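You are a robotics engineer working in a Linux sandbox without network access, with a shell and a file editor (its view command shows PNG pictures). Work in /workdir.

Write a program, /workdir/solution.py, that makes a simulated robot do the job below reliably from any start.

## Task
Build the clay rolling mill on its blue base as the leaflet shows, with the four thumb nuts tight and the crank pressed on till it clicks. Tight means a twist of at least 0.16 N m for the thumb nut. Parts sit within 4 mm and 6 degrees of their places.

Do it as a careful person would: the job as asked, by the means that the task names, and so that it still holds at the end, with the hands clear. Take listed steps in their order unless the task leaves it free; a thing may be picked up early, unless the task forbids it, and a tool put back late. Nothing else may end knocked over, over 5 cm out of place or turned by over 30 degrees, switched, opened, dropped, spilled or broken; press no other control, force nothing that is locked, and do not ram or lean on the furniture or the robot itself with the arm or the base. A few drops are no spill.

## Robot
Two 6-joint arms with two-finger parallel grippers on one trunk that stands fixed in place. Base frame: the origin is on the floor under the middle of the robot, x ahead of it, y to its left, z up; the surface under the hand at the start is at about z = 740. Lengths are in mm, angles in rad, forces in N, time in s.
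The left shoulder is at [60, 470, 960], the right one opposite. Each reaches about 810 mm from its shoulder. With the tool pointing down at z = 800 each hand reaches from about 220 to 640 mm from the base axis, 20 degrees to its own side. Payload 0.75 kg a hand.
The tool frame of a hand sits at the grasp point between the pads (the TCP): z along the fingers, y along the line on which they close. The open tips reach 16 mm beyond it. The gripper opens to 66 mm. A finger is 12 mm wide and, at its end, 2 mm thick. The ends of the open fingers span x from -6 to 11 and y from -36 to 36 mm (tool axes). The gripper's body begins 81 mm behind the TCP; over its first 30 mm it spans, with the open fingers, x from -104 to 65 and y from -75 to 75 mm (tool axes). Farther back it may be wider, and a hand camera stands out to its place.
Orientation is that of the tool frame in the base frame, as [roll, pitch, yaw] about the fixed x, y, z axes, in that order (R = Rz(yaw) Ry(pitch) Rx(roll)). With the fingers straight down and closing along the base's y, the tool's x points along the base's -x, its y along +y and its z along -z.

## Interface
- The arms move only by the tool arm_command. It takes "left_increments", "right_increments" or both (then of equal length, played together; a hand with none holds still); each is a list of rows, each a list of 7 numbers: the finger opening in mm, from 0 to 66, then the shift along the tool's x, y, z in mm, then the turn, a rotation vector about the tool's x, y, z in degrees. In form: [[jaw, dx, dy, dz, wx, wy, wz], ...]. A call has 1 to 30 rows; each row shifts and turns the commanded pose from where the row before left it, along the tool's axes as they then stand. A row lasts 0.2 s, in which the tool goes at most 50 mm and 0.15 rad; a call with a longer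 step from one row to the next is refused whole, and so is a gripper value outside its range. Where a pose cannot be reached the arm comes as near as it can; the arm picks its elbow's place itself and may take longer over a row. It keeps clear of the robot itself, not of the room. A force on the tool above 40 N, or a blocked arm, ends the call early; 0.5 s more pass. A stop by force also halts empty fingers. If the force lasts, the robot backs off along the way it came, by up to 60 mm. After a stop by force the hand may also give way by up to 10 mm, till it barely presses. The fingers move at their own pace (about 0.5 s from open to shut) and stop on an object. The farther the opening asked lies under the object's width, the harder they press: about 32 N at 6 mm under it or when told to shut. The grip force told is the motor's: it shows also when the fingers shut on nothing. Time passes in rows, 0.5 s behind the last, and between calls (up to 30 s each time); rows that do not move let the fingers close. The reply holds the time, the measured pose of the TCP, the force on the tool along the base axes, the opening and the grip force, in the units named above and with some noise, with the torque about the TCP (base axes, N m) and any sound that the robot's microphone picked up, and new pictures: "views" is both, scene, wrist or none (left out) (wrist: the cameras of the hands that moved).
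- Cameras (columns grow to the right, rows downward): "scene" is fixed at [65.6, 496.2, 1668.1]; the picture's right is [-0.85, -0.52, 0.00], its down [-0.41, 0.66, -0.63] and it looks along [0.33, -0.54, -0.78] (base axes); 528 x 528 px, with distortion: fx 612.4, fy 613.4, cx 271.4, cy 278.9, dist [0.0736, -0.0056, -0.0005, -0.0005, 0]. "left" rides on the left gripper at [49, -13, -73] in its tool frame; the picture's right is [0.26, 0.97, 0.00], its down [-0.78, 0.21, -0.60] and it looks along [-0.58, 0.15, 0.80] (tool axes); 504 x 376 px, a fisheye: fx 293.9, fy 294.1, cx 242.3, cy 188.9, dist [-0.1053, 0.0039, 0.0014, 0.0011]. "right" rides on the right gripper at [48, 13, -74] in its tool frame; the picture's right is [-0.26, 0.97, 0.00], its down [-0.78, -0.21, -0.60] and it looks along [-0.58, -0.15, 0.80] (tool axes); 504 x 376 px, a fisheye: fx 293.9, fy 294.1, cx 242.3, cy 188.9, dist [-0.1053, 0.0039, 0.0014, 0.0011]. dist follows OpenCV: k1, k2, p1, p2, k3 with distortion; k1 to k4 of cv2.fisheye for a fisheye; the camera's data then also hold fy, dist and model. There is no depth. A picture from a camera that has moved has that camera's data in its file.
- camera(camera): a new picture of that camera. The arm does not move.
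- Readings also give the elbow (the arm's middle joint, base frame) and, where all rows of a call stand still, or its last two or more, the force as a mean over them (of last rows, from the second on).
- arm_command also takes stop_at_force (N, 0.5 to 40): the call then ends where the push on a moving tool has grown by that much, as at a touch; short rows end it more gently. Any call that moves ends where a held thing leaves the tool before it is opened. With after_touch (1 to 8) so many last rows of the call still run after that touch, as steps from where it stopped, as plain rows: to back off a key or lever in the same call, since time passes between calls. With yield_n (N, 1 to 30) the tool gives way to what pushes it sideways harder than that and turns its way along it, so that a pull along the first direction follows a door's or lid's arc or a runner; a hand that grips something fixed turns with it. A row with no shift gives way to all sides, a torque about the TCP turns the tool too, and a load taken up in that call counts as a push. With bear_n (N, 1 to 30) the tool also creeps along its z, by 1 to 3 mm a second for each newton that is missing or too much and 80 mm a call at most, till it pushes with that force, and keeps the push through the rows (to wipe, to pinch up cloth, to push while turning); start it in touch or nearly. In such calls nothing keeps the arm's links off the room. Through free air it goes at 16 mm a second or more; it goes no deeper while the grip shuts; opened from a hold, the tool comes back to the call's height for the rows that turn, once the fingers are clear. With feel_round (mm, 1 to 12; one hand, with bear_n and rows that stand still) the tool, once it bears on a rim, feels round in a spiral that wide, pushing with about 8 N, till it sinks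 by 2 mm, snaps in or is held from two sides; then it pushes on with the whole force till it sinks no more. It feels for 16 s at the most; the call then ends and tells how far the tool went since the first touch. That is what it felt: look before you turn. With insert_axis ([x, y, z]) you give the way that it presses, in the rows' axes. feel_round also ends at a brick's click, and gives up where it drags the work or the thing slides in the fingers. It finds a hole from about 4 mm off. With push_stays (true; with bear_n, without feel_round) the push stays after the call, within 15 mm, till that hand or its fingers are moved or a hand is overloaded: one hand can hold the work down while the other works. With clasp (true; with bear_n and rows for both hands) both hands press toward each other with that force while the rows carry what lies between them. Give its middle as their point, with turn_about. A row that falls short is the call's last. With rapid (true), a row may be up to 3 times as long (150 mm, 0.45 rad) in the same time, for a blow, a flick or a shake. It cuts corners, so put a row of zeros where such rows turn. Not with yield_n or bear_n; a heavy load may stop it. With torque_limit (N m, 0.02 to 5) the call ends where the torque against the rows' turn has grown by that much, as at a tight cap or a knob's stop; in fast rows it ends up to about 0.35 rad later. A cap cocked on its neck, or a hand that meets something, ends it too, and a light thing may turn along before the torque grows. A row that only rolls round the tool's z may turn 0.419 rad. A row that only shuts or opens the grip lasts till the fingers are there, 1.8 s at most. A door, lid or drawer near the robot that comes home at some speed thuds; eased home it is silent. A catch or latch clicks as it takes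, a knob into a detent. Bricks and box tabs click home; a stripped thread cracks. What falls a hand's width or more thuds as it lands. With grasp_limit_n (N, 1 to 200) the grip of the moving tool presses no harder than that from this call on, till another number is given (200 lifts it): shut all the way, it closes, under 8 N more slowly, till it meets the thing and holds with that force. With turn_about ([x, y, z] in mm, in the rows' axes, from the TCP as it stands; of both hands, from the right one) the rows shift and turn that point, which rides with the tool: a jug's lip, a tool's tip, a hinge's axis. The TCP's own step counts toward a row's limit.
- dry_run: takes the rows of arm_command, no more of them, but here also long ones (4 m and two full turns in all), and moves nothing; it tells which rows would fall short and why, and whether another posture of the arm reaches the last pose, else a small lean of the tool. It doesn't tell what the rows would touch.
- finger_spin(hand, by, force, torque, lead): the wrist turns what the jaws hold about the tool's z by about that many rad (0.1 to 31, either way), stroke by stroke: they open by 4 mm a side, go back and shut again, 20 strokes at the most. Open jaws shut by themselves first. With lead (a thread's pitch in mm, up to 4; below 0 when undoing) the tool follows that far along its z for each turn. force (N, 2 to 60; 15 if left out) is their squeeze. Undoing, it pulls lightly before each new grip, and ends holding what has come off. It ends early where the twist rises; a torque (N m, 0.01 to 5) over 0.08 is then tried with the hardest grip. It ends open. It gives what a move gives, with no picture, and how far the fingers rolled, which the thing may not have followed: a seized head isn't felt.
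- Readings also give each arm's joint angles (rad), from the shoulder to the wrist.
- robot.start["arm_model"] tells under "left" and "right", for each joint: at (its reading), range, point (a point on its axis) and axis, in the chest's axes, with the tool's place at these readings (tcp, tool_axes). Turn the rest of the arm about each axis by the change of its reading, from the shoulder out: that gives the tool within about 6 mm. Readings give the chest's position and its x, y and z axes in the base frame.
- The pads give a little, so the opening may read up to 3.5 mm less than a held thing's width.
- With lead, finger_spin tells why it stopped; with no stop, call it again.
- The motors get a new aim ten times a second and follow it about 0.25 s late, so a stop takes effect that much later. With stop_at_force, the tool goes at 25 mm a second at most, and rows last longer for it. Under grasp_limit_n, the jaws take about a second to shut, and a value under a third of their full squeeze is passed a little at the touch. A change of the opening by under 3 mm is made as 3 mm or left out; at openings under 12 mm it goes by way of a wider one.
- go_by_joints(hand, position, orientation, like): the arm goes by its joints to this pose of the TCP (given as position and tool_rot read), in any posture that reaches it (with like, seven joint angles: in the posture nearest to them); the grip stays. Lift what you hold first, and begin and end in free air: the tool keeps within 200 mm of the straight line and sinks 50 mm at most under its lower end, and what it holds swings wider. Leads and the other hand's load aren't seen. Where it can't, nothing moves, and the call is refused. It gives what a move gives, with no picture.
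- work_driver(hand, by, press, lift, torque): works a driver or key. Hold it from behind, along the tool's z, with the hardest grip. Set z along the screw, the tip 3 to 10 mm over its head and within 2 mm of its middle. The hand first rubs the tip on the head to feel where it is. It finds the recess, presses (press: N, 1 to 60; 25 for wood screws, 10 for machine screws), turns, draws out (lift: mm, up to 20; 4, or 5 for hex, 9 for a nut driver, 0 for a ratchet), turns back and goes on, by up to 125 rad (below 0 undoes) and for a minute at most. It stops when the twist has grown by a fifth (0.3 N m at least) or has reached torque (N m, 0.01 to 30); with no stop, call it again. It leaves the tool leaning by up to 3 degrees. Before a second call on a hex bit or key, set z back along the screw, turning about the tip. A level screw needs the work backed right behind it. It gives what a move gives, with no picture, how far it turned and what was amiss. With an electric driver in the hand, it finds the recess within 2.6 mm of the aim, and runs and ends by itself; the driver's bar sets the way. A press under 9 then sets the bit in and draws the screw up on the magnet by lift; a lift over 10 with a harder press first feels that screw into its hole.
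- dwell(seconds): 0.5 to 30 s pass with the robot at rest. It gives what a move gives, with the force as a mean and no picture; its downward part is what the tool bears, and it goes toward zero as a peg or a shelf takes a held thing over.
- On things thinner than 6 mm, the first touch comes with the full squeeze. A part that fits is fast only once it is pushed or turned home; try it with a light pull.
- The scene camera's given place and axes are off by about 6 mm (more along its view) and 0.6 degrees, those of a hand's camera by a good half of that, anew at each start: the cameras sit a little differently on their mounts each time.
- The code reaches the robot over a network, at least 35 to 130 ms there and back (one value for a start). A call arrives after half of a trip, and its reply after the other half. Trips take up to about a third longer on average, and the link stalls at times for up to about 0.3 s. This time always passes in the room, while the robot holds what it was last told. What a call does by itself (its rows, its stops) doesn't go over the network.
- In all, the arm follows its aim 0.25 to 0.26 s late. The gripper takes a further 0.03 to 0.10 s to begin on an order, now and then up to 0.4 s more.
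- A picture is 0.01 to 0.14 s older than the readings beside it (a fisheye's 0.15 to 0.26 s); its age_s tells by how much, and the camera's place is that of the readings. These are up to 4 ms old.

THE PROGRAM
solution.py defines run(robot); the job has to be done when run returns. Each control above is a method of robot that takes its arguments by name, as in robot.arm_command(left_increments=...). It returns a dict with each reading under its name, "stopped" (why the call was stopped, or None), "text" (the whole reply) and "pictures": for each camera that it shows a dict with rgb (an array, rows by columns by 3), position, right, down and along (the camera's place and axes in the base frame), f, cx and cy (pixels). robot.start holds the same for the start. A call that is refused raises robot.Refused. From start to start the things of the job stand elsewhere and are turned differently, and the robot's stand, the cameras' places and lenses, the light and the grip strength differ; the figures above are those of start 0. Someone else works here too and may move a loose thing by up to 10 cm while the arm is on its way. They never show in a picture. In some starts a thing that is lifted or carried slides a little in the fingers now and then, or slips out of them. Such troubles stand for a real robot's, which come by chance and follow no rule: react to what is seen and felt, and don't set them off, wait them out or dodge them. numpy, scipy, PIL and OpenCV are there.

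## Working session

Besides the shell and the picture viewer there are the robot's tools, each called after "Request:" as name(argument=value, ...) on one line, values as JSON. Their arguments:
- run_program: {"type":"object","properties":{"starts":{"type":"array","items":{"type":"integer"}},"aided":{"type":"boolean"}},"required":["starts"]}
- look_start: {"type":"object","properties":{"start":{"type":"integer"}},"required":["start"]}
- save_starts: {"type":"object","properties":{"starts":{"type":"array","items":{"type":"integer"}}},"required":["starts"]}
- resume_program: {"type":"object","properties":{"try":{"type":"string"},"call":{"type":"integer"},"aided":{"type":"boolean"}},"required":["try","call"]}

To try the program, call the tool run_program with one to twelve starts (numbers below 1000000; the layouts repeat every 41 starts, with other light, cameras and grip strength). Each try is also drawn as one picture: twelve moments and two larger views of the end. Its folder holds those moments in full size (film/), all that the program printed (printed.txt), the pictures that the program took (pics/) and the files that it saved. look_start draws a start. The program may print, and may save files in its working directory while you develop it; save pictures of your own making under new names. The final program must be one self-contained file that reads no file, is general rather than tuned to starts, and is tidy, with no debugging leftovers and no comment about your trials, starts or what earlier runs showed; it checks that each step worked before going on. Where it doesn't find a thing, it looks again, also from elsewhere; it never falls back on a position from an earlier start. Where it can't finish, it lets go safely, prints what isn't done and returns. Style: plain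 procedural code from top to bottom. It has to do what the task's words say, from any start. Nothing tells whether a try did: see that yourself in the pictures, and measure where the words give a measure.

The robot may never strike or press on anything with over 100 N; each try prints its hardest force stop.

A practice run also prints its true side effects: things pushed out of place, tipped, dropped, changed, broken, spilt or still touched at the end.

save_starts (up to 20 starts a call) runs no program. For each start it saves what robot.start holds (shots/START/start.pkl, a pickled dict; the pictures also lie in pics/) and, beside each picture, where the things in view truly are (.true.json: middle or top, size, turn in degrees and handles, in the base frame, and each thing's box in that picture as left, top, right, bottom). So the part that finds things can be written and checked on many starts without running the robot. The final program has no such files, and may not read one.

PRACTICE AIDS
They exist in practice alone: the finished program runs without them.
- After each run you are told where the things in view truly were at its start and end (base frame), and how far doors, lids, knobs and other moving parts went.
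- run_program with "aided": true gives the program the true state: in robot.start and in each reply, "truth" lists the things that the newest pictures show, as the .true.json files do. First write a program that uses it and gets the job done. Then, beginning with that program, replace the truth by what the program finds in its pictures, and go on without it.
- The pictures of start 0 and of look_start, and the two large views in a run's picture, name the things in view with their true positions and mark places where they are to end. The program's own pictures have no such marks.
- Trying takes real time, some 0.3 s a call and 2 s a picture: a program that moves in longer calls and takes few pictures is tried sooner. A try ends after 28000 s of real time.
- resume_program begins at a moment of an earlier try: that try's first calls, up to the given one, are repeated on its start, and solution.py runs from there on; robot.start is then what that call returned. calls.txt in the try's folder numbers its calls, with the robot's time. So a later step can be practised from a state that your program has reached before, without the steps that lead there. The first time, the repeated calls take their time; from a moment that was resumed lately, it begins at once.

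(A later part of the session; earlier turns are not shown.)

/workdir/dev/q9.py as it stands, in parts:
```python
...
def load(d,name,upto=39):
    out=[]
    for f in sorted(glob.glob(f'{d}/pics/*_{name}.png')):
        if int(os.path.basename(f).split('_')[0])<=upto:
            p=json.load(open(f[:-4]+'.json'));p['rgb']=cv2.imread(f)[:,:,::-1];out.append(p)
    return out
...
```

Request:
run_program(starts=[10,13,14,15,16,17,18,19,20,21,22,23], aided=true)

```text
start 10: the program ran to its end; ended at 1311 s after 842 calls; force stops 7, the hardest at 48 N; side effects: sr nut0 on the floor; picture: runs/036_start10/film.png
truly, at the start (base frame, mm): bearing block middle [316.0, 196.0, 755.0], turned -90.0 degrees; bearing block middle [310.0, -336.0, 755.0], turned 156.0 degrees; spacer block middle [361.0, 271.0, 758.0], turned -95.0 degrees; spacer block middle [623.0, -304.0, 758.0], turned 134.0 degrees; cap block middle [419.0, 406.0, 755.0], turned -108.0 degrees; cap block middle [464.0, -108.0, 755.0], turned 137.0 degrees; idle roller middle [473.0, 252.0, 762.0], turned -146.0 degrees; drive roller middle [537.0, 282.0, 762.0], turned -147.0 degrees; feed board middle [581.0, -135.0, 775.0], turned -89.0 degrees; feed board middle [467.0, -213.0, 775.0], turned 174.0 degrees; thumb nut middle [348.0, -14.0, 749.0], turned 180.0 degrees; thumb nut middle [387.0, 195.0, 749.0], turned -7.0 degrees; thumb nut middle [330.0, -66.0, 749.0], turned 56.0 degrees; thumb nut middle [588.0, 159.0, 749.0], turned 5.0 degrees; hand crank middle [529.0, -313.0, 751.0], turned -29.0 degrees; rolling mill base middle [470.0, 50.0, 803.0], turned -90.0 degrees
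truly, at the end (base frame, mm): bearing block middle [341.0, 81.0, 771.0], turned -88.0 degrees; bearing block middle [345.0, -51.0, 771.0], turned 92.0 degrees; spacer block middle [341.0, 81.0, 804.0], turned -88.0 degrees; spacer block middle [345.0, -51.0, 804.0], turned 93.0 degrees; cap block middle [341.0, 81.0, 838.0], turned -88.0 degrees; cap block middle [345.0, -51.0, 838.0], turned 93.0 degrees; idle roller middle [343.0, 14.0, 785.0], turned 2.0 degrees; drive roller middle [344.0, 4.0, 822.0], turned -178.0 degrees; feed board middle [387.0, 17.0, 782.0], turned -88.0 degrees; feed board middle [298.0, 13.0, 782.0], turned -88.0 degrees; thumb nut middle [367.0, 82.0, 862.0], turned -47.0 degrees; thumb nut middle [378.0, -140.0, 749.0], turned 38.0 degrees; thumb nut middle [586.0, 157.0, 749.0], turned 7.0 degrees; hand crank middle [529.0, -313.0, 751.0], turned -29.0 degrees; square window wall middle [345.0, -552.0, 778.0], turned 0.0 degrees; door wall middle [345.0, -594.0, 778.0], turned 0.0 degrees
solution.py:1284: RuntimeWarning: invalid value encountered in sqrt
  allowed = np.sqrt(FULL_REACH ** 2 - wrist[2] ** 2)
Stopped, as the thumb nut is not where it was. Not fitted: thumb nut, thumb nut, thumb nut, crank

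start 13: the program ran to its end; ended at 1389 s after 889 calls; force stops 0; side effects: none; picture: runs/036_start13/film.png
truly, at the start (base frame, mm): bearing block middle [350.0, 108.0, 755.0], turned -4.0 degrees; bearing block middle [674.0, -251.0, 755.0], turned 123.0 degrees; spacer block middle [368.0, 217.0, 758.0], turned -147.0 degrees; spacer block middle [462.0, -114.0, 758.0], turned -85.0 degrees; cap block middle [322.0, 344.0, 755.0], turned -74.0 degrees; cap block middle [592.0, 43.0, 755.0], turned -138.0 degrees; idle roller middle [458.0, 284.0, 762.0], turned -174.0 degrees; drive roller middle [529.0, 280.0, 762.0], turned -175.0 degrees; feed board middle [331.0, -119.0, 775.0], turned 146.0 degrees; feed board middle [461.0, -214.0, 775.0], turned -92.0 degrees; thumb nut middle [545.0, -109.0, 749.0], turned -92.0 degrees; thumb nut middle [317.0, 29.0, 749.0], turned -91.0 degrees; thumb nut middle [607.0, 236.0, 749.0], turned -47.0 degrees; thumb nut middle [321.0, -253.0, 749.0], turned 86.0 degrees; hand crank middle [426.0, -345.0, 751.0], turned -7.0 degrees; roller rest middle [493.0, 287.0, 746.0], turned -85.0 degrees
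truly, at the end (base frame, mm): bearing block middle [332.0, 83.0, 771.0], turned 90.0 degrees; bearing block middle [332.0, -48.0, 771.0], turned -90.0 degrees; spacer block middle [332.0, 84.0, 804.0], turned -90.0 degrees; spacer block middle [333.0, -48.0, 804.0], turned -90.0 degrees; cap block middle [333.0, 84.0, 838.0], turned -90.0 degrees; cap block middle [333.0, -48.0, 838.0], turned -90.0 degrees; idle roller middle [332.0, 18.0, 785.0], turned 0.0 degrees; drive roller middle [333.0, 9.0, 822.0], turned -180.0 degrees; feed board middle [378.0, 18.0, 782.0], turned 90.0 degrees; feed board middle [287.0, 18.0, 782.0], turned -90.0 degrees; thumb nut middle [359.0, -48.0, 862.0], turned -74.0 degrees; thumb nut middle [306.0, 84.0, 862.0], turned -125.0 degrees; thumb nut middle [360.0, 84.0, 862.0], turned -112.0 degrees; thumb nut middle [305.0, -48.0, 862.0], turned 42.0 degrees; hand crank middle [349.0, -90.0, 838.0], turned 0.0 degrees; square window wall middle [345.0, -552.0, 778.0], turned 0.0 degrees

start 14: the program ran to its end; ended at 1305 s after 831 calls; force stops 0; side effects: none; picture: runs/036_start14/film.png
truly, at the start (base frame, mm): bearing block middle [307.0, 294.0, 755.0], turned 164.0 degrees; bearing block middle [306.0, -123.0, 755.0], turned 172.0 degrees; spacer block middle [335.0, 192.0, 758.0], turned -125.0 degrees; spacer block middle [361.0, -272.0, 758.0], turned -96.0 degrees; cap block middle [407.0, 298.0, 755.0], turned 175.0 degrees; cap block middle [590.0, -178.0, 755.0], turned -157.0 degrees; idle roller middle [513.0, 217.0, 762.0], turned 152.0 degrees; drive roller middle [570.0, 174.0, 762.0], turned 150.0 degrees; feed board middle [609.0, -407.0, 775.0], turned 171.0 degrees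; feed board middle [486.0, -277.0, 775.0], turned -115.0 degrees; thumb nut middle [389.0, 94.0, 749.0], turned -143.0 degrees; thumb nut middle [350.0, -16.0, 749.0], turned 29.0 degrees; thumb nut middle [526.0, -174.0, 749.0], turned 49.0 degrees; thumb nut middle [343.0, -196.0, 749.0], turned 17.0 degrees; hand crank middle [478.0, -431.0, 751.0], turned 16.0 degrees; rolling mill base middle [470.0, -50.0, 803.0], turned -90.0 degrees
truly, at the end (base frame, mm): bearing block middle [337.0, 45.0, 771.0], turned -91.0 degrees; bearing block middle [336.0, -88.0, 771.0], turned 89.0 degrees; spacer block middle [338.0, 45.0, 804.0], turned -91.0 degrees; spacer block middle [336.0, -88.0, 804.0], turned -91.0 degrees; cap block middle [337.0, 45.0, 838.0], turned -91.0 degrees; cap block middle [335.0, -88.0, 838.0], turned 89.0 degrees; idle roller middle [337.0, -21.0, 785.0], turned -1.0 degrees; drive roller middle [336.0, -29.0, 822.0], turned 179.0 degrees; feed board middle [291.0, -21.0, 782.0], turned -90.0 degrees; feed board middle [381.0, -22.0, 782.0], turned 89.0 degrees; thumb nut middle [310.0, 45.0, 862.0], turned 90.0 degrees; thumb nut middle [364.0, 44.0, 862.0], turned 20.0 degrees; thumb nut middle [363.0, -88.0, 862.0], turned 5.0 degrees; thumb nut middle [309.0, -87.0, 862.0], turned 12.0 degrees; hand crank middle [331.0, -128.0, 800.0], turned 179.0 degrees; painted chiminea middle [450.0, 481.0, 753.0], turned -90.0 degrees

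start 15: the program ran to its end; ended at 654 s after 394 calls; force stops 0; side effects: none; picture: runs/036_start15/film.png
truly, at the start (base frame, mm): bearing block middle [506.0, 388.0, 755.0], turned -143.0 degrees; bearing block middle [376.0, -176.0, 755.0], turned -92.0 degrees; spacer block middle [440.0, 238.0, 758.0], turned 106.0 degrees; spacer block middle [426.0, -305.0, 758.0], turned -92.0 degrees; cap block middle [676.0, 123.0, 755.0], turned 4.0 degrees; cap block middle [369.0, -42.0, 755.0], turned 118.0 degrees; idle roller middle [540.0, 239.0, 762.0], turned -172.0 degrees; drive roller middle [610.0, 238.0, 762.0], turned -173.0 degrees; feed board middle [653.0, -210.0, 775.0], turned -107.0 degrees; feed board middle [616.0, -372.0, 775.0], turned 65.0 degrees; thumb nut middle [374.0, 28.0, 749.0], turned 82.0 degrees; thumb nut middle [533.0, -283.0, 749.0], turned 163.0 degrees; thumb nut middle [482.0, -132.0, 749.0], turned -52.0 degrees; thumb nut middle [450.0, -196.0, 749.0], turned 55.0 degrees; hand crank middle [435.0, -407.0, 751.0], turned -9.0 degrees; roller rest middle [574.0, 243.0, 746.0], turned -83.0 degrees
truly, at the end (base frame, mm): bearing block middle [386.0, 47.0, 771.0], turned -90.0 degrees; bearing block middle [386.0, -85.0, 771.0], turned -90.0 degrees; spacer block middle [385.0, 47.0, 804.0], turned 90.0 degrees; spacer block middle [386.0, -86.0, 804.0], turned -90.0 degrees; cap block middle [676.0, 123.0, 755.0], turned 4.0 degrees; cap block middle [519.0, -196.0, 755.0], turned 150.0 degrees; idle roller middle [386.0, -19.0, 785.0], turned 0.0 degrees; drive roller middle [385.0, -29.0, 823.0], turned 0.0 degrees; feed board middle [431.0, -20.0, 782.0], turned -90.0 degrees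; feed board middle [341.0, -20.0, 782.0], turned 90.0 degrees; thumb nut middle [355.0, 139.0, 749.0], turned 80.0 degrees; thumb nut middle [533.0, -283.0, 749.0], turned 163.0 degrees; thumb nut middle [416.0, 142.0, 749.0], turned 8.0 degrees; thumb nut middle [450.0, -196.0, 749.0], turned 55.0 degrees; hand crank middle [435.0, -407.0, 751.0], turned -9.0 degrees; square window wall middle [395.0, -602.0, 778.0], turned 0.0 degrees
Stopped, as no hand gets hold of the cap. Not fitted: cap, cap, thumb nut, thumb nut, thumb nut, thumb nut, crank

start 16: the program ran to its end; ended at 1362 s after 897 calls; force stops 0; side effects: none; picture: runs/036_start16/film.png
truly, at the start (base frame, mm): bearing block middle [313.0, 100.0, 755.0], turned -106.0 degrees; bearing block middle [373.0, -116.0, 755.0], turned -154.0 degrees; spacer block middle [310.0, 265.0, 758.0], turned 59.0 degrees; spacer block middle [449.0, -208.0, 758.0], turned 159.0 degrees; cap block middle [461.0, 405.0, 755.0], turned -93.0 degrees; cap block middle [337.0, -345.0, 755.0], turned 178.0 degrees; idle roller middle [432.0, 255.0, 762.0], turned -179.0 degrees; drive roller middle [502.0, 245.0, 762.0], turned 180.0 degrees; feed board middle [344.0, -213.0, 775.0], turned 172.0 degrees; feed board middle [684.0, -166.0, 775.0], turned -26.0 degrees; thumb nut middle [320.0, 397.0, 749.0], turned 90.0 degrees; thumb nut middle [304.0, -139.0, 749.0], turned 99.0 degrees; thumb nut middle [290.0, 28.0, 749.0], turned -67.0 degrees; thumb nut middle [563.0, -79.0, 749.0], turned -177.0 degrees; hand crank middle [513.0, -330.0, 751.0], turned 25.0 degrees; rolling mill base middle [470.0, 50.0, 803.0], turned -90.0 degrees
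truly, at the end (base frame, mm): bearing block middle [335.0, 94.0, 771.0], turned -90.0 degrees; bearing block middle [335.0, -37.0, 771.0], turned 90.0 degrees; spacer block middle [335.0, 93.0, 804.0], turned 90.0 degrees; spacer block middle [335.0, -39.0, 804.0], turned 90.0 degrees; cap block middle [335.0, 93.0, 838.0], turned -90.0 degrees; cap block middle [335.0, -37.0, 838.0], turned 90.0 degrees; idle roller middle [335.0, 28.0, 785.0], turned -180.0 degrees; drive roller middle [334.0, 19.0, 822.0], turned -180.0 degrees; feed board middle [289.0, 27.0, 782.0], turned -90.0 degrees; feed board middle [379.0, 28.0, 782.0], turned -90.0 degrees; thumb nut middle [361.0, 94.0, 862.0], turned 56.0 degrees; thumb nut middle [361.0, -38.0, 862.0], turned 110.0 degrees; thumb nut middle [307.0, 94.0, 862.0], turned -10.0 degrees; thumb nut middle [307.0, -38.0, 862.0], turned -117.0 degrees; hand crank middle [333.0, -81.0, 800.0], turned -180.0 degrees; square window wall middle [345.0, -552.0, 778.0], turned 0.0 degrees

start 17: the program ran to its end; ended at 875 s after 546 calls; force stops 0; side effects: none; picture: runs/036_start17/film.png
truly, at the start (base frame, mm): bearing block middle [357.0, 224.0, 755.0], turned -84.0 degrees; bearing block middle [323.0, -216.0, 755.0], turned -135.0 degrees; spacer block middle [355.0, 339.0, 758.0], turned -26.0 degrees; spacer block middle [496.0, -304.0, 758.0], turned -20.0 degrees; cap block middle [554.0, 428.0, 755.0], turned 157.0 degrees; cap block middle [338.0, -129.0, 755.0], turned 102.0 degrees; idle roller middle [452.0, 272.0, 762.0], turned 176.0 degrees; drive roller middle [521.0, 256.0, 762.0], turned 175.0 degrees; feed board middle [452.0, -120.0, 775.0], turned -177.0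 degrees; feed board middle [602.0, -188.0, 775.0], turned -115.0 degrees; thumb nut middle [591.0, 222.0, 749.0], turned -1.0 degrees; thumb nut middle [612.0, -1.0, 749.0], turned 98.0 degrees; thumb nut middle [559.0, -89.0, 749.0], turned 48.0 degrees; thumb nut middle [350.0, -15.0, 749.0], turned -101.0 degrees; hand crank middle [377.0, -329.0, 751.0], turned -28.0 degrees; rolling mill base middle [470.0, 50.0, 803.0], turned -90.0 degrees
truly, at the end (base frame, mm): bearing block middle [337.0, 86.0, 771.0], turned -90.0 degrees; bearing block middle [338.0, -45.0, 771.0], turned -90.0 degrees; spacer block middle [337.0, 86.0, 804.0], turned -90.0 degrees; spacer block middle [338.0, -46.0, 804.0], turned -89.0 degrees; cap block middle [337.0, 87.0, 838.0], turned 90.0 degrees; cap block middle [338.0, -46.0, 838.0], turned 91.0 degrees; idle roller middle [338.0, 22.0, 785.0], turned 0.0 degrees; drive roller middle [338.0, 10.0, 822.0], turned -179.0 degrees; feed board middle [382.0, 21.0, 782.0], turned -90.0 degrees; feed board middle [292.0, 20.0, 782.0], turned -90.0 degrees; thumb nut middle [363.0, 87.0, 862.0], turned -65.0 degrees; thumb nut middle [612.0, -1.0, 749.0], turned 98.0 degrees; thumb nut middle [559.0, -89.0, 749.0], turned 48.0 degrees; thumb nut middle [399.0, -199.0, 749.0], turned -104.0 degrees; hand crank middle [377.0, -329.0, 751.0], turned -28.0 degrees; square window wall middle [345.0, -552.0, 778.0], turned 0.0 degrees
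Stopped, as no hand gets hold of the thumb nut. Not fitted: thumb nut, thumb nut, thumb nut, crank

start 18: the program ran to its end; ended at 2391 s after 1342 calls; force stops 0; side effects: sr nut0 on the floor; picture: runs/036_start18/film.png
truly, at the start (base frame, mm): bearing block middle [327.0, 110.0, 755.0], turned 44.0 degrees; bearing block middle [352.0, -156.0, 755.0], turned -88.0 degrees; spacer block middle [362.0, 263.0, 758.0], turned -36.0 degrees; spacer block middle [393.0, -227.0, 758.0], turned -16.0 degrees; cap block middle [427.0, 409.0, 755.0], turned -111.0 degrees; cap block middle [589.0, -341.0, 755.0], turned -35.0 degrees; idle roller middle [514.0, 267.0, 762.0], turned -161.0 degrees; drive roller middle [584.0, 280.0, 762.0], turned -162.0 degrees; feed board middle [592.0, -126.0, 775.0], turned 28.0 degrees; feed board middle [529.0, -229.0, 775.0], turned 2.0 degrees; thumb nut middle [468.0, -76.0, 749.0], turned -31.0 degrees; thumb nut middle [473.0, -136.0, 749.0], turned 134.0 degrees; thumb nut middle [299.0, -61.0, 749.0], turned -38.0 degrees; thumb nut middle [629.0, 29.0, 749.0], turned 80.0 degrees; hand crank middle [432.0, -323.0, 751.0], turned 21.0 degrees; rolling mill base middle [470.0, 50.0, 803.0], turned -90.0 degrees
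truly, at the end (base frame, mm): bearing block middle [336.0, 97.0, 771.0], turned 91.0 degrees; bearing block middle [339.0, -34.0, 771.0], turned -89.0 degrees; spacer block middle [336.0, 98.0, 804.0], turned -89.0 degrees; spacer block middle [339.0, -34.0, 804.0], turned -89.0 degrees; cap block middle [336.0, 98.0, 838.0], turned -89.0 degrees; cap block middle [338.0, -35.0, 838.0], turned -89.0 degrees; idle roller middle [338.0, 32.0, 785.0], turned -179.0 degrees; drive roller middle [338.0, 22.0, 822.0], turned -179.0 degrees; feed board middle [381.0, 32.0, 782.0], turned 91.0 degrees; feed board middle [292.0, 31.0, 782.0], turned 91.0 degrees; thumb nut middle [127.0, -199.0, 13.0], turned -26.0 degrees; thumb nut middle [365.0, -34.0, 862.0], turned 119.0 degrees; thumb nut middle [362.0, 98.0, 862.0], turned -63.0 degrees; thumb nut middle [308.0, 97.0, 862.0], turned -31.0 degrees; hand crank middle [432.0, -323.0, 751.0], turned 21.0 degrees; square window wall middle [345.0, -552.0, 778.0], turned 0.0 degrees
Stopped, as no thumb nut is in sight. Not fitted: thumb nut, crank

start 19: the program ran to its end; ended at 1831 s after 1020 calls; force stops 0; side effects: none; picture: runs/036_start19/film.png
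truly, at the start (base frame, mm): bearing block middle [605.0, 147.0, 755.0], turned 6.0 degrees; bearing block middle [327.0, -82.0, 755.0], turned 128.0 degrees; spacer block middle [374.0, 220.0, 758.0], turned 116.0 degrees; spacer block middle [318.0, -232.0, 758.0], turned 106.0 degrees; cap block middle [333.0, 315.0, 755.0], turned -46.0 degrees; cap block middle [429.0, -238.0, 755.0], turned 91.0 degrees; idle roller middle [467.0, 286.0, 762.0], turned -169.0 degrees; drive roller middle [537.0, 289.0, 762.0], turned -170.0 degrees; feed board middle [581.0, -127.0, 775.0], turned 65.0 degrees; feed board middle [674.0, -267.0, 775.0], turned 106.0 degrees; thumb nut middle [511.0, 437.0, 749.0], turned -151.0 degrees; thumb nut middle [353.0, 70.0, 749.0], turned -124.0 degrees; thumb nut middle [311.0, 8.0, 749.0], turned -71.0 degrees; thumb nut middle [329.0, -329.0, 749.0], turned -164.0 degrees; hand crank middle [519.0, -354.0, 751.0], turned 6.0 degrees; rolling mill base middle [470.0, 50.0, 803.0], turned -90.0 degrees
truly, at the end (base frame, mm): bearing block middle [333.0, 90.0, 771.0], turned 92.0 degrees; bearing block middle [336.0, -41.0, 771.0], turned 92.0 degrees; spacer block middle [333.0, 90.0, 804.0], turned 92.0 degrees; spacer block middle [336.0, -42.0, 804.0], turned 92.0 degrees; cap block middle [333.0, 90.0, 838.0], turned -88.0 degrees; cap block middle [335.0, -41.0, 852.0], turned 92.0 degrees; idle roller middle [335.0, 25.0, 785.0], turned 1.0 degrees; drive roller middle [335.0, 13.0, 822.0], turned -178.0 degrees; feed board middle [379.0, 26.0, 782.0], turned 91.0 degrees; feed board middle [289.0, 23.0, 782.0], turned 92.0 degrees; thumb nut middle [511.0, 437.0, 749.0], turned -151.0 degrees; thumb nut middle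 [399.0, -111.0, 749.0], turned -117.0 degrees; thumb nut middle [293.0, 182.0, 749.0], turned -56.0 degrees; thumb nut middle [329.0, -329.0, 749.0], turned -164.0 degrees; hand crank middle [519.0, -354.0, 751.0], turned 6.0 degrees; square window wall middle [345.0, -552.0, 778.0], turned 0.0 degrees
Stopped, as no cap is in sight. Not fitted: cap, thumb nut, thumb nut, thumb nut, thumb nut, crank

start 20: the program ran to its end; ended at 1423 s after 875 calls; force stops 0; side effects: none; picture: runs/036_start20/film.png
truly, at the start (base frame, mm): bearing block middle [380.0, -94.0, 755.0], turned -37.0 degrees; bearing block middle [298.0, -93.0, 755.0], turned 169.0 degrees; spacer block middle [581.0, 361.0, 758.0], turned -6.0 degrees; spacer block middle [383.0, -222.0, 758.0], turned -112.0 degrees; cap block middle [375.0, 248.0, 755.0], turned 8.0 degrees; cap block middle [319.0, -350.0, 755.0], turned 3.0 degrees; idle roller middle [445.0, 267.0, 762.0], turned 176.0 degrees; drive roller middle [514.0, 251.0, 762.0], turned 175.0 degrees; feed board middle [472.0, -134.0, 775.0], turned 98.0 degrees; feed board middle [506.0, -292.0, 775.0], turned -127.0 degrees; thumb nut middle [597.0, 50.0, 749.0], turned 159.0 degrees; thumb nut middle [316.0, 315.0, 749.0], turned -76.0 degrees; thumb nut middle [589.0, -171.0, 749.0], turned 52.0 degrees; thumb nut middle [580.0, 159.0, 749.0], turned -44.0 degrees; hand crank middle [396.0, -305.0, 751.0], turned -29.0 degrees; rolling mill base middle [470.0, 50.0, 803.0], turned -90.0 degrees
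truly, at the end (base frame, mm): bearing block middle [333.0, -13.0, 771.0], turned -89.0 degrees; bearing block middle [332.0, 117.0, 771.0], turned -89.0 degrees; spacer block middle [332.0, 119.0, 804.0], turned 91.0 degrees; spacer block middle [333.0, -14.0, 804.0], turned -89.0 degrees; cap block middle [332.0, 119.0, 838.0], turned 91.0 degrees; cap block middle [333.0, -14.0, 838.0], turned -89.0 degrees; idle roller middle [333.0, 52.0, 785.0], turned 1.0 degrees; drive roller middle [333.0, 44.0, 822.0], turned -179.0 degrees; feed board middle [377.0, 53.0, 782.0], turned 91.0 degrees; feed board middle [287.0, 51.0, 782.0], turned -89.0 degrees; thumb nut middle [463.0, 158.0, 753.0], turned -176.0 degrees; thumb nut middle [358.0, 119.0, 862.0], turned -100.0 degrees; thumb nut middle [360.0, -13.0, 862.0], turned 39.0 degrees; thumb nut middle [304.0, 118.0, 862.0], turned -52.0 degrees; hand crank middle [396.0, -305.0, 751.0], turned -29.0 degrees; square window wall middle [345.0, -552.0, 778.0], turned 0.0 degrees
Stopped, as the thumb nut is not where it was. Not fitted: thumb nut, crank

start 21: the program ran to its end; ended at 1554 s after 994 calls; force stops 0; side effects: none; picture: runs/036_start21/film.png
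truly, at the start (base frame, mm): bearing block middle [314.0, 253.0, 755.0], turned 142.0 degrees; bearing block middle [315.0, -97.0, 755.0], turned -59.0 degrees; spacer block middle [496.0, 541.0, 758.0], turned -71.0 degrees; spacer block middle [425.0, -87.0, 758.0], turned 173.0 degrees; cap block middle [363.0, 358.0, 755.0], turned -173.0 degrees; cap block middle [473.0, 26.0, 755.0], turned 95.0 degrees; idle roller middle [446.0, 378.0, 762.0], turned 174.0 degrees; drive roller middle [515.0, 359.0, 762.0], turned 172.0 degrees; feed board middle [610.0, 68.0, 775.0], turned -92.0 degrees; feed board middle [598.0, -134.0, 775.0], turned 73.0 degrees; thumb nut middle [622.0, 365.0, 749.0], turned -117.0 degrees; thumb nut middle [524.0, -63.0, 749.0], turned 157.0 degrees; thumb nut middle [621.0, 249.0, 749.0], turned 125.0 degrees; thumb nut middle [611.0, 183.0, 749.0], turned 98.0 degrees; hand crank middle [364.0, -198.0, 751.0], turned -17.0 degrees; rolling mill base middle [470.0, 150.0, 803.0], turned -90.0 degrees
truly, at the end (base frame, mm): bearing block middle [328.0, 110.0, 771.0], turned -87.0 degrees; bearing block middle [336.0, -22.0, 771.0], turned -87.0 degrees; spacer block middle [329.0, 111.0, 804.0], turned -87.0 degrees; spacer block middle [336.0, -21.0, 804.0], turned 93.0 degrees; cap block middle [329.0, 111.0, 838.0], turned -87.0 degrees; cap block middle [336.0, -22.0, 838.0], turned 93.0 degrees; idle roller middle [332.0, 46.0, 785.0], turned -177.0 degrees; drive roller middle [333.0, 37.0, 822.0], turned -177.0 degrees; feed board middle [377.0, 46.0, 782.0], turned 93.0 degrees; feed board middle [287.0, 42.0, 782.0], turned 93.0 degrees; thumb nut middle [356.0, 112.0, 862.0], turned 136.0 degrees; thumb nut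 middle [308.0, -23.0, 862.0], turned 128.0 degrees; thumb nut middle [302.0, 109.0, 862.0], turned 101.0 degrees; thumb nut middle [362.0, -20.0, 862.0], turned 69.0 degrees; hand crank middle [335.0, -62.0, 800.0], turned -177.0 degrees; door wall middle [345.0, -494.0, 778.0], turned 0.0 degrees

start 22: the program ran to its end; ended at 1264 s after 827 calls; force stops 0; side effects: none; picture: runs/036_start22/film.png
truly, at the start (base frame, mm): bearing block middle [307.0, 376.0, 755.0], turned 18.0 degrees; bearing block middle [416.0, -174.0, 755.0], turned -21.0 degrees; spacer block middle [393.0, 214.0, 758.0], turned -89.0 degrees; spacer block middle [309.0, -336.0, 758.0], turned -141.0 degrees; cap block middle [384.0, 352.0, 755.0], turned 22.0 degrees; cap block middle [344.0, -451.0, 755.0], turned 60.0 degrees; idle roller middle [493.0, 202.0, 762.0], turned -164.0 degrees; drive roller middle [563.0, 211.0, 762.0], turned -165.0 degrees; feed board middle [522.0, -155.0, 775.0], turned -10.0 degrees; feed board middle [501.0, -267.0, 775.0], turned 63.0 degrees; thumb nut middle [304.0, -176.0, 749.0], turned 22.0 degrees; thumb nut middle [613.0, 64.0, 749.0], turned -126.0 degrees; thumb nut middle [511.0, -361.0, 749.0], turned 42.0 degrees; thumb nut middle [287.0, -64.0, 749.0], turned 86.0 degrees; hand crank middle [396.0, -350.0, 751.0], turned -13.0 degrees; rolling mill base middle [470.0, 0.0, 803.0], turned -90.0 degrees
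truly, at the end (base frame, mm): bearing block middle [334.0, 48.0, 771.0], turned 89.0 degrees; bearing block middle [332.0, -84.0, 771.0], turned -91.0 degrees; spacer block middle [335.0, 48.0, 804.0], turned -91.0 degrees; spacer block middle [333.0, -85.0, 804.0], turned -91.0 degrees; cap block middle [335.0, 47.0, 838.0], turned 89.0 degrees; cap block middle [333.0, -85.0, 838.0], turned 89.0 degrees; idle roller middle [334.0, -19.0, 785.0], turned 179.0 degrees; drive roller middle [334.0, -28.0, 822.0], turned 179.0 degrees; feed board middle [379.0, -19.0, 782.0], turned 89.0 degrees; feed board middle [289.0, -18.0, 782.0], turned 89.0 degrees; thumb nut middle [360.0, -85.0, 862.0], turned 71.0 degrees; thumb nut middle [308.0, 48.0, 862.0], turned 146.0 degrees; thumb nut middle [306.0, -84.0, 862.0], turned 27.0 degrees; thumb nut middle [362.0, 47.0, 862.0], turned 115.0 degrees; hand crank middle [329.0, -127.0, 800.0], turned 179.0 degrees; square window wall middle [345.0, -602.0, 778.0], turned 0.0 degrees

start 23: the program ran to its end; ended at 1784 s after 1101 calls; force stops 0; side effects: none; picture: runs/036_start23/film.png
truly, at the start (base frame, mm): bearing block middle [359.0, 241.0, 755.0], turned -12.0 degrees; bearing block middle [370.0, -384.0, 755.0], turned 104.0 degrees; spacer block middle [285.0, 148.0, 758.0], turned 171.0 degrees; spacer block middle [320.0, -128.0, 758.0], turned 11.0 degrees; cap block middle [400.0, 364.0, 755.0], turned 98.0 degrees; cap block middle [370.0, -239.0, 755.0], turned 56.0 degrees; idle roller middle [524.0, 280.0, 762.0], turned 158.0 degrees; drive roller middle [585.0, 244.0, 762.0], turned 157.0 degrees; feed board middle [587.0, -119.0, 775.0], turned -107.0 degrees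; feed board middle [503.0, -233.0, 775.0], turned 2.0 degrees; thumb nut middle [326.0, -12.0, 749.0], turned 128.0 degrees; thumb nut middle [308.0, 65.0, 749.0], turned 8.0 degrees; thumb nut middle [439.0, -102.0, 749.0], turned -126.0 degrees; thumb nut middle [469.0, -153.0, 749.0], turned 16.0 degrees; hand crank middle [326.0, -317.0, 751.0], turned 6.0 degrees; rolling mill base middle [470.0, 50.0, 803.0], turned -90.0 degrees
truly, at the end (base frame, mm): bearing block middle [332.0, 83.0, 771.0], turned 90.0 degrees; bearing block middle [332.0, -48.0, 771.0], turned 90.0 degrees; spacer block middle [332.0, 84.0, 804.0], turned -90.0 degrees; spacer block middle [333.0, -49.0, 804.0], turned 90.0 degrees; cap block middle [332.0, 84.0, 838.0], turned 90.0 degrees; cap block middle [333.0, -49.0, 838.0], turned 90.0 degrees; idle roller middle [332.0, 18.0, 785.0], turned 0.0 degrees; drive roller middle [332.0, 10.0, 822.0], turned -180.0 degrees; feed board middle [377.0, 17.0, 782.0], turned -90.0 degrees; feed board middle [287.0, 17.0, 782.0], turned 91.0 degrees; thumb nut middle [304.0, 83.0, 862.0], turned 105.0 degrees; thumb nut middle [358.0, 83.0, 862.0], turned 1.0 degrees; thumb nut middle [305.0, -49.0, 862.0], turned -145.0 degrees; thumb nut middle [359.0, -49.0, 862.0], turned -29.0 degrees; hand crank middle [331.0, -90.0, 800.0], turned -180.0 degrees; square window wall middle [345.0, -552.0, 778.0], turned 0.0 degrees
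```

```bash
cd /workdir; for s in 10 18 20 19; do echo == $s; grep -E 'TROUBLE|FORGET|!!|END|UNSEEN|seen False' runs/036_start$s/out.txt | cut -c1-130 | head -11; done; for s in 13 14 16 21 22 23; do echo == $s; grep -E 'TROUBLE|!!|UNSEEN|seen False' runs/036_start$s/out.txt | grep -v snap| cut -c1-130 | head -6; done
```

```text
== 10
[ 414]       look l gap19.4 dri108:0.8/0.9/s2.9 spa160:0.7/1.0/s1.0 HELD UNSEEN [-0.6  0.2 30.9]
[ 549]       !! arm_command stopped: stopped in row 6 (left hand): the held thing left the tool; the commanded pose is now the  | 
[ 549]       FORGET thumb nut#104@[591. 158. 769.]
[ 549]       TROUBLE the thumb nut slipped out of the fingers
[ 575]         !! arm_command stopped: None | heard: thud
[ 587]     !! arm_command stopped: stopped in row 6 (left hand): the force on the tool passed its limit at 40 N (the readings | st
[ 590]       !! arm_command stopped: stopped in row 1 (left hand): the force on the tool passed its limit at 40 N (the readings | 
[ 591]     TROUBLE the fingers do not get round the thumb nut
[ 603]       !! arm_command stopped: stopped in row 5 (left hand): the force on the tool passed its limit at 40 N (the readings | 
[ 604]     TROUBLE the fingers do not get round the thumb nut
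[ 623]       !! arm_command stopped: stopped in row 6 (left hand): the force on the tool passed its limit at 48 N (the readings | 
== 18
[ 622]           FORGET feed board#186@[229. 207. 740.]
[ 703]       !! arm_command stopped: stopped in row 10 (right hand): the held thing left the tool; the commanded pose is now th | 
[ 703]       FORGET thumb nut#111@[409. -48. 892.]
[ 703]       TROUBLE the thumb nut slipped out of the fingers
[ 704]     !! arm_command stopped: None | heard: thud
[ 823]     FORGET idle roller#304@[ 749. -186.  762.]
[ 835]   TROUBLE no thumb nut is in sight
[ 869]     FORGET idle roller#376@[ 750. -186.  762.]
[ 881]   TROUBLE no thumb nut is in sight
[ 915]     FORGET idle roller#448@[ 750. -186.  762.]
[ 927]   TROUBLE no thumb nut is in sight
== 20
[ 161]       !! arm_command stopped: stopped in row 5 (left hand): the held thing left the tool; the commanded pose is now the  | 
[ 161]       FORGET idle roller#69@[450. 266. 879.]
[ 161]       TROUBLE the idle roller slipped out of the fingers
[ 361]         FORGET idle roller#189@[700. -46. 763.]
[ 512]         FORGET idle roller#239@[687. 159. 762.]
[ 532]     !! arm_command stopped: stopped in row 6 (left hand): the held thing left the tool; the commanded pose is now the  | 
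[ 532]     FORGET thumb nut#63@[483. 157. 773.]
[ 532]     TROUBLE the thumb nut slipped out of the fingers
[ 564]       TROUBLE the thumb nut cannot be fitted as it is held
[ 566]     FORGET thumb nut#301@[461. 137. 740.]
[ 587]       TROUBLE the thumb nut cannot be fitted as it is held
== 19
[  43]           FORGET thumb nut#85@[315.   5. 740.]
[  43]         TROUBLE the thumb nut is not where it was
[ 551]       TROUBLE the cap does not sit in its place
[ 559]     !! arm_command stopped: stopped in row 6 (right hand): the held thing left the tool; the commanded pose is now the | 
[ 559]     FORGET cap#112@[337. -47. 870.]
[ 559]     TROUBLE the cap slipped out of the fingers
[ 589]     FORGET thumb nut#257@[ 343. -127.  740.]
[ 605]   TROUBLE no cap is in sight
[ 618]     FORGET feed board#350@[224. -87. 740.]
[ 635]     FORGET thumb nut#351@[ 344. -126.  740.]
[ 651]   TROUBLE no cap is in sight
== 13
[ 123]     TROUBLE the bearing block is not where it was
[ 125]     TROUBLE the bearing block is not where it was
== 14
== 16
[  64]         TROUBLE the bearing block is not where it was
== 21
[ 240]     TROUBLE the feed board is not where it was
[ 249]     look l gap51.2 bas134:0.6/0.9/s1.6 HELD UNSEEN [-0.1  0.  66. ]
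[ 369]       TROUBLE the feed board does not go in
== 22
[ 243]       look r gap51.0 idl115:1.0/1.0/s2.5 fee111:0.9/1.0/s1.0 bea142:0.9/1.0/s1.3 HELD UNSEEN [ 0.7  0.5 65.4]
== 23
[ 404]       TROUBLE the base is not where it was
[ 428]       TROUBLE the base is not where it was
[ 452]       TROUBLE the base is not where it was
[ 475]       TROUBLE the base is not where it was
[ 497]       TROUBLE the base is not where it was
[ 521]       TROUBLE the base is not where it was
```

```bash
cd /workdir && p(){ awk -v a=$2 -v b=$3 '{n=substr($0,2,4)+0} n>=a && n<=b' runs/$1/out.txt | grep -v CHECKP | cut -c1-${4:-150}; }; declare -f p > dev/p.sh; p 036_start10 536 590; echo; p 036_start18 685 705; echo; p 036_start20 148 163; p 036_start20 520 533
```

```text
[ 536]         roll True -47.4 tz 0.32
[ 537]         roll True -45.2 tz 0.45
[ 538]         grip l 37 gap 37.4 force 0.0
[ 540]       look l gap37.4 dri108:0.7/0.9/s2.5 fee98:0.5/0.9/s1.5 cap100:1.0/1.0/s1.8 cap112:1.0/1.0/s0.8 thu105:0.9/0.9/s1.5
[ 540]   SEATED thumb nut seen True [-0.1 -0.3 -0.1 -0.3 -0.1 30. ]
[ 540] fill_seat seat:thumb nut[-27.   66.2 113. ]
[ 540]   move_part move(thumb nut#104@[591. 159. 740.] c3.1 to [480. 160. 740.])
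[ 540]     take thumb nut#104@[591. 159. 740.] way(left c0.9 lean20 at[-0.1  0.  22.6] jaw39)
[ 542]       look l gap37.4 thu104:1.0/1.0/s1.0
[ 544]       look l gap37.4 thu104:1.0/1.0/s1.2
[ 546]       settle [-0.6  1.   0.7] [ 0.2 -0.  -0.1] F [ 20.7 -12.9  -6.7]
[ 547]       settle [ 0.4 -0.2  0.2] [-0.1  0.2  0. ] F [-16.3  10.9   5.3]
[ 548]       grip l 0 gap 24.8 force 33.0
[ 549]       !! arm_command stopped: stopped in row 6 (left hand): the held thing left the tool; the commanded pose is now the  | 
[ 549]       FORGET thumb nut#104@[591. 158. 769.]
[ 549]       TROUBLE the thumb nut slipped out of the fingers
[ 549] fill_seat seat:thumb nut[-27.   66.2 113. ]
[ 549]   move_part move(thumb nut#103@[ 318. -139.  740.] c11.0 to [280. 160. 740.])
[ 549]     take thumb nut#103@[ 318. -139.  740.] way(right c0.6 lean46 at[-5.7  0.  22.4] jaw39)
[ 552]       look r gap39.3 bas97:0.8/0.9/s0.5 thu103:1.0/1.0/s1.0 thu128:1.0/1.0/s1.1 spa160:0.9/0.9/s3.3 cap112:1.0/1.0/s2.6 bea156:1.0/1.0/s2.1
[ 554]       look r gap39.3 bas97:1.0/1.0/s0.8 thu103:1.0/1.0/s1.8 thu128:1.0/1.0/s1.1 spa160:1.0/1.0/s3.1 bea156:1.0/1.0/s3.0
[ 558]       settle [ 0.2  0.5 -2.2] [ 0.6 -0.3  0.1] F [-3.  -9.7  6.3]
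[ 563]       settle [ 0.6 -0.1  0.7] [ 0.2 -0.8  0.1] F [ -3.5 -11.2   5.6]
[ 564]       grip r 0 gap 24.8 force 33.5
[ 566]       look r gap24.8 bas97:1.0/0.9/s0.6 thu128:1.0/1.0/s1.0 spa160:0.9/1.0/s3.9 bea156:1.0/1.0/s1.1 thu103:0.5/1.0/s1.4 HELD  [12.1  0.1 17.8]
[ 566]     set_down right [280. 160. 740.]
[ 568]       look r gap24.7 bas97:0.6/0.8/s1.5 fee143:0.5/0.9/s1.6 spa99:0.9/0.8/s2.8 cap100:1.0/1.0/s1.9 bea101:1.0/0.9/s2.7 thu103:0.5/1.0/s0.6 HELD
[ 571]       settle [  1.9  -0.3 -50.6] [ 0.5  0.5 -0.6] F [-0.1  1.1  3.9]
[ 574]       feed [276.4 157.9 761.2] miss [  -0.3   -1.3 -136.6] [-0.7  3.1  0.8] F [ 3.7 29.8 -5.6]
[ 575]         !! arm_command stopped: None | heard: thud
[ 575]       grip r 35 gap 34.7 force 0.0
[ 577]       look r gap34.7 
[ 577] fill_seat seat:thumb nut[-27.   66.2 113. ]
[ 577]   take thumb nut#103@[281. 161. 740.] way(left c0.4 lean0 at[ 0.   0.  20.5] jaw39)
[ 580]     look l gap38.9 bas97:0.8/0.9/s1.2
[ 582]     look l gap38.9 bas97:0.8/0.9/s1.6
[ 586]     settle [  -0.8   -2.  -180.2] [-0.4  0.2 -0.8] F [-1.4  1.5  3.2]
[ 587]     !! arm_command stopped: stopped in row 6 (left hand): the force on the tool passed its limit at 40 N (the readings | stops so far: 1, the h
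[ 590]       !! arm_command stopped: stopped in row 1 (left hand): the force on the tool passed its limit at 40 N (the readings | stops so far: 2, the
[ 590]     settle [  6.3 -10.7 -28. ] [-17.4 -10.8  -0.7] F [-2.1  2.5  2.7]

[ 685]         roll False -159.1 tz -0.15
[ 686]         roll True -158.5 tz 0.51
[ 687]         roll True -155.7 tz 0.47
[ 688]         grip l 37 gap 37.4 force 0.1
[ 690]       look l gap37.4 dri90:0.9/1.0/s0.9 fee86:1.0/1.0/s1.5 fee87:1.0/1.0/s1.7 spa79:0.5/1.0/s1.6 cap80:1.0/1.0/s1.8 thu82:1.0/0.9/s0.8 thu83:1.
[ 690]   SEATED thumb nut seen True [ 0.2 -0.2  0.9 -0.1 -0.2 90. ]
[ 690] fill_seat seat:thumb nut[ 27.  -66.2 113. ]
[ 690]   take thumb nut#111@[468. -77. 740.] way(right c3.4 lean0 at[ 0.   0.  20.5] jaw39)
[ 693]     look r gap39.4 bas76:0.8/1.0/s2.1 thu92:0.8/0.9/s1.0 thu111:0.8/0.9/s0.8 fee86:0.8/1.0/s3.6 spa116:1.0/1.0/s0.7 bea109:1.0/1.0/s2.0
[ 695]     look r gap39.4 bas76:0.8/1.0/s1.0 thu92:0.8/1.0/s1.4 thu111:0.9/1.0/s1.3 bea109:1.0/0.9/s0.9
[ 698]     settle [-0.4 -0.2  0.7] [-0.1 -0.2  1. ] F [21.4 20.2 -4.1]
[ 699]     settle [-0.3 -0.2 -0.4] [0.1 0.1 0.3] F [-1.6 -2.   5.3]
[ 700]     grip r 0 gap 24.9 force 33.6
[ 702]     look r gap24.9 bas76:0.8/1.0/s0.7 thu92:0.9/0.9/s1.0 fee86:1.0/0.9/s2.0 bea109:1.0/0.9/s1.9 thu111:0.9/1.0/s1.2 HELD  [ 0.9 -0.  19.7]
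[ 702]     fit_part right seat:thumb nut[ 27.  -66.2 113. ]
[ 703]       !! arm_command stopped: stopped in row 10 (right hand): the held thing left the tool; the commanded pose is now th | heard: thud
[ 703]       FORGET thumb nut#111@[409. -48. 892.]
[ 703]       TROUBLE the thumb nut slipped out of the fingers
[ 703] fill_seat seat:thumb nut[ 27.  -66.2 113. ]
[ 703]   take thumb nut#92@[ 474. -137.  740.] way(right c0.7 lean0 at[ 0.   0.  20.5] jaw39)
[ 704]     !! arm_command stopped: None | heard: thud
[ 705]     look r gap38.9 bas76:0.8/1.0/s1.3 thu92:0.9/0.9/s0.8 bea109:0.9/0.9/s1.3

[ 148]       look r gap25.4 bas58:1.0/0.9/s2.6 bea60:1.0/0.9/s0.5 bea71:1.0/1.0/s1.6
[ 148]   SEATED bearing block seen True [ 0.2  0.4 -0.5 -0.8  0.2 -0.3]
[ 148] fill_seat seat:idle roller[ 0.  0. 46.]
[ 148]   take idle roller#69@[452. 265. 762.] way(left c1.0 lean-10 at[0. 0. 8.] jaw46)
[ 151]     look l gap46.4 bas58:0.9/0.9/s0.7 dri68:0.9/1.0/s1.0 idl69:1.0/0.9/s1.2 spa70:1.0/1.0/s2.2 cap59:1.0/1.0/s1.1 thu61:1.0/1.0/s1.1
[ 153]     look l gap46.4 bas58:0.9/0.9/s0.8 dri68:0.9/0.9/s1.7 idl69:1.0/0.9/s1.6 spa70:1.0/1.0/s2.2 cap59:1.0/1.0/s0.9
[ 155]     settle [-0.3  0.3  1.3] [-0.3  0.1 -0.3] F [ 8.4 -5.5 -8.9]
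[ 157]     settle [0.4 0.1 0.3] [-0.2  0.1 -0.1] F [ 2.  -2.6  5.4]
[ 158]     grip l 0 gap 31.3 force 33.3
[ 160]     look l gap31.3 bas58:0.9/0.8/s0.5 dri68:0.9/1.0/s0.9 spa70:1.0/1.0/s2.1 cap59:1.0/0.9/s0.9 thu61:1.0/1.0/s1.1 idl69:1.0/1.0/s0.6 HELD  [-1.
[ 160]     fit_part left seat:idle roller[ 0.  0. 46.]
[ 161]       !! arm_command stopped: stopped in row 5 (left hand): the held thing left the tool; the commanded pose is now the  | 
[ 161]       FORGET idle roller#69@[450. 266. 879.]
[ 161]       TROUBLE the idle roller slipped out of the fingers
[ 161] fill_seat seat:idle roller[ 0.  0. 46.]
[ 163]   look l gap65.9 bas58:0.9/1.0/s0.5
[ 520]       grip l 35 gap 34.8 force 0.1
[ 522]       look l gap34.8 thu63:1.0/1.0/s0.9
[ 522] fill_seat seat:thumb nut[-27.   66.2 113. ]
[ 522]   take thumb nut#63@[482. 159. 740.] way(left c0.2 lean0 at[ 0.   0.  20.5] jaw39)
[ 524]     look l gap38.9 bas58:0.7/0.7/s1.9 thu63:0.8/0.9/s0.9 fee65:1.0/0.9/s3.0
[ 526]     look l gap38.9 thu63:1.0/1.0/s1.4
[ 526]     settle [0.2 0.3 0.8] [-0.1 -0.4 -0.1] F [-2.2  1.5  5.4]
[ 530]     settle [-0.2 -0.4  0.2] [-0.2  0.   0.3] F [ 17.4 -11.6  -8.3]
[ 531]     grip l 0 gap 24.6 force 33.2
[ 532]     !! arm_command stopped: stopped in row 6 (left hand): the held thing left the tool; the commanded pose is now the  | 
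[ 532]     FORGET thumb nut#63@[483. 157. 773.]
[ 532]     TROUBLE the thumb nut slipped out of the fingers
[ 532] fill_seat seat:thumb nut[-27.   66.2 113. ]
[ 532]   move_part move(thumb nut#62@[603.  46. 740.] c7.1 to [480. 160. 740.])
[ 532]     take thumb nut#62@[603.  46. 740.] way(left c2.8 lean38 at[-4.   0.  22.7] jaw39)
```

```bash
cd /workdir/dev && OMP_NUM_THREADS=1 python3 - <<'EOF'
from off import *
tr=pickle.load(open('/workdir/runs/036_start10/trace.pkl','rb'))
for n,name,kw,r in tr:
    if 566<=n<=590:
        ex=[l for l in r['text'].split('\n') if l.strip() and not l.startswith(('clock','left_','right_','chest','It is shown','picture','Picture','left joints','right joints'))]
        print(n,r['rows'],'L',np.array(r['left_position']).round(),r['cmd'][0][0][:3,3].round(),'R',np.array(r['right_position']).round(),r['cmd'][1][0][:3,3].round(),np.array(r['right_joint angles' if n<579 else 'left_joint angles']),' '.join(ex)[:150] if n in(567,569,579,585) else '')
EOF
```

```text
566 {'right_increments': 1} L [ 228.  405. 1003.] [ 230.  405. 1002.] R [ 313. -124.  815.] [ 311. -120.  799.] [ 1.29  0.54  0.    1.94 -1.1   0.96  2.29] 
567 {'right_increments': 24} L [ 228.  405. 1003.] [ 230.  405. 1002.] R [271. 164. 824.] [267. 166. 768.] [ 1.42  1.02  0.    0.92 -0.9   0.84  1.34] right hand out of reach, approached as far as the arm can: row 22 (row 22: the arm would meet the robot's body; short by 4.0 mm and 0.0 rad)
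568 {'right_increments': 1} L [ 228.  405. 1003.] [ 230.  405. 1002.] R [271. 164. 823.] [267. 166. 768.] [ 1.42  1.02  0.    0.92 -0.9   0.84  1.34] 
569 {'right_increments': 1} L [ 228.  405. 1003.] [ 230.  405. 1002.] R [271. 163. 823.] [269. 159. 733.] [ 1.42  1.02  0.    0.92 -0.9   0.84  1.35] right hand out of reach, approached as far as the arm can: row 1 (row 1: the arm would meet the robot's body; short by 36.0 mm and 0.035 rad)
570 {'right_increments': 1} L [ 228.  405. 1003.] [ 230.  405. 1002.] R [271. 163. 822.] [268. 149. 696.] [ 1.42  1.02  0.    0.92 -0.9   0.84  1.35] 
571 {'right_increments': 1} L [ 228.  405. 1003.] [ 230.  405. 1002.] R [271. 164. 822.] [267. 138. 659.] [ 1.42  1.02  0.    0.92 -0.9   0.84  1.35] 
572 {'right_increments': 16} L [ 228.  405. 1003.] [ 230.  405. 1002.] R [267. 187. 910.] [272. 166. 746.] [ 1.44  0.96  0.    0.79 -0.89  0.91  1.26] 
573 {'right_increments': 1} L [ 228.  405. 1003.] [ 230.  405. 1002.] R [272. 172. 899.] [279. 153. 766.] [ 1.44  0.94  0.    0.84 -0.89  0.94  1.26] 
574 {'right_increments': 1} L [ 228.  405. 1003.] [ 230.  405. 1002.] R [273. 164. 897.] [280. 146. 762.] [ 1.44  0.93  0.    0.88 -0.88  0.95  1.27] 
575 {'right_increments': 1} L [ 228.  405. 1003.] [ 230.  405. 1002.] R [274. 163. 897.] [280. 146. 762.] [ 1.44  0.93  0.    0.88 -0.88  0.95  1.27] 
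576 {'right_increments': 10} L [ 228.  405. 1003.] [ 230.  405. 1002.] R [ 227.  164. 1076.] [243. 153. 940.] [ 1.53  0.81  0.    0.55 -0.84  1.25  1.02] 
577 {'right_increments': 1} L [ 228.  405. 1003.] [ 230.  405. 1002.] R [ 227.  164. 1076.] [243. 153. 940.] [ 1.53  0.81  0.    0.55 -0.84  1.25  1.02] 
578 {'right_increments': 27} L [ 228.  405. 1003.] [ 230.  405. 1002.] R [ 223.  152. 1142.] [ 237. -402.  991.] [ 1.54  0.85  0.    0.27 -0.83  1.38  0.89] 
579 {'left_increments': 15} L [284. 159. 985.] [279. 161. 815.] R [ 223.  152. 1142.] [ 237. -402.  991.] [ 0.98  0.1   0.    1.69 -0.07  1.34  0.72] left hand out of reach, approached as far as the arm can: row 10 (row 10: the arm would meet the other arm; short by 25.0 mm and 0.0 rad)
580 {'left_increments': 1} L [284. 159. 985.] [279. 161. 815.] R [ 223.  152. 1142.] [ 237. -402.  991.] [ 0.98  0.1   0.    1.69 -0.07  1.34  0.72] 
581 {'left_increments': 19} L [288. 163. 964.] [282. 167. 771.] R [ 222.  153. 1143.] [ 237. -402.  991.] [ 0.96  0.12  0.    1.74 -0.06  1.28  0.71] 
582 {'left_increments': 1} L [288. 163. 963.] [282. 167. 771.] R [ 222.  153. 1143.] [ 237. -402.  991.] [ 0.96  0.13  0.    1.74 -0.06  1.28  0.71] 
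583 {'left_increments': 3} L [288. 163. 963.] [238. 225. 682.] R [ 222.  153. 1143.] [ 237. -402.  991.] [ 0.96  0.13  0.    1.74 -0.06  1.28  0.71] 
584 {'left_increments': 3} L [288. 163. 962.] [183. 301. 618.] R [ 222.  153. 1143.] [ 237. -402.  991.] [ 0.96  0.13  0.    1.74 -0.06  1.28  0.71] 
585 {'left_increments': 3} L [288. 163. 962.] [123. 387. 583.] R [ 222.  153. 1143.] [ 237. -402.  991.] [ 0.96  0.13  0.    1.74 -0.06  1.28  0.71] left hand out of reach, approached as far as the arm can: row 1 (row 1: the arm would meet the other arm; short by 36.0 mm and 0.07 rad)
586 {'left_increments': 3} L [288. 163. 962.] [ 61. 476. 580.] R [ 222.  153. 1143.] [ 237. -402.  991.] [ 0.96  0.13  0.    1.74 -0.06  1.28  0.71] 
587 {'left_increments': 30} L [ 281.  166. 1060.] [277. 168. 744.] R [ 217.  150. 1177.] [ 237. -402.  991.] [ 0.98 -0.02  0.    1.6  -0.08  1.45  0.73] 
588 {'left_increments': 5} L [235. 232. 852.] [235. 238. 848.] R [ 216.  148. 1177.] [ 237. -402.  991.] [ 0.98  0.34  0.    1.94 -0.07  1.33  0.76] 
589 {'left_increments': 2} L [276. 183. 791.] [279. 185. 791.] R [ 216.  148. 1177.] [ 237. -402.  991.] [ 0.96  0.57  0.    1.74 -0.07  1.21  0.76] 
590 {'left_increments': 1} L [281. 172. 787.] [288. 166. 772.] R [ 216.  148. 1177.] [ 237. -402.  991.] [ 0.97  0.6   0.    1.71 -0.07  1.2   0.73] 
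```

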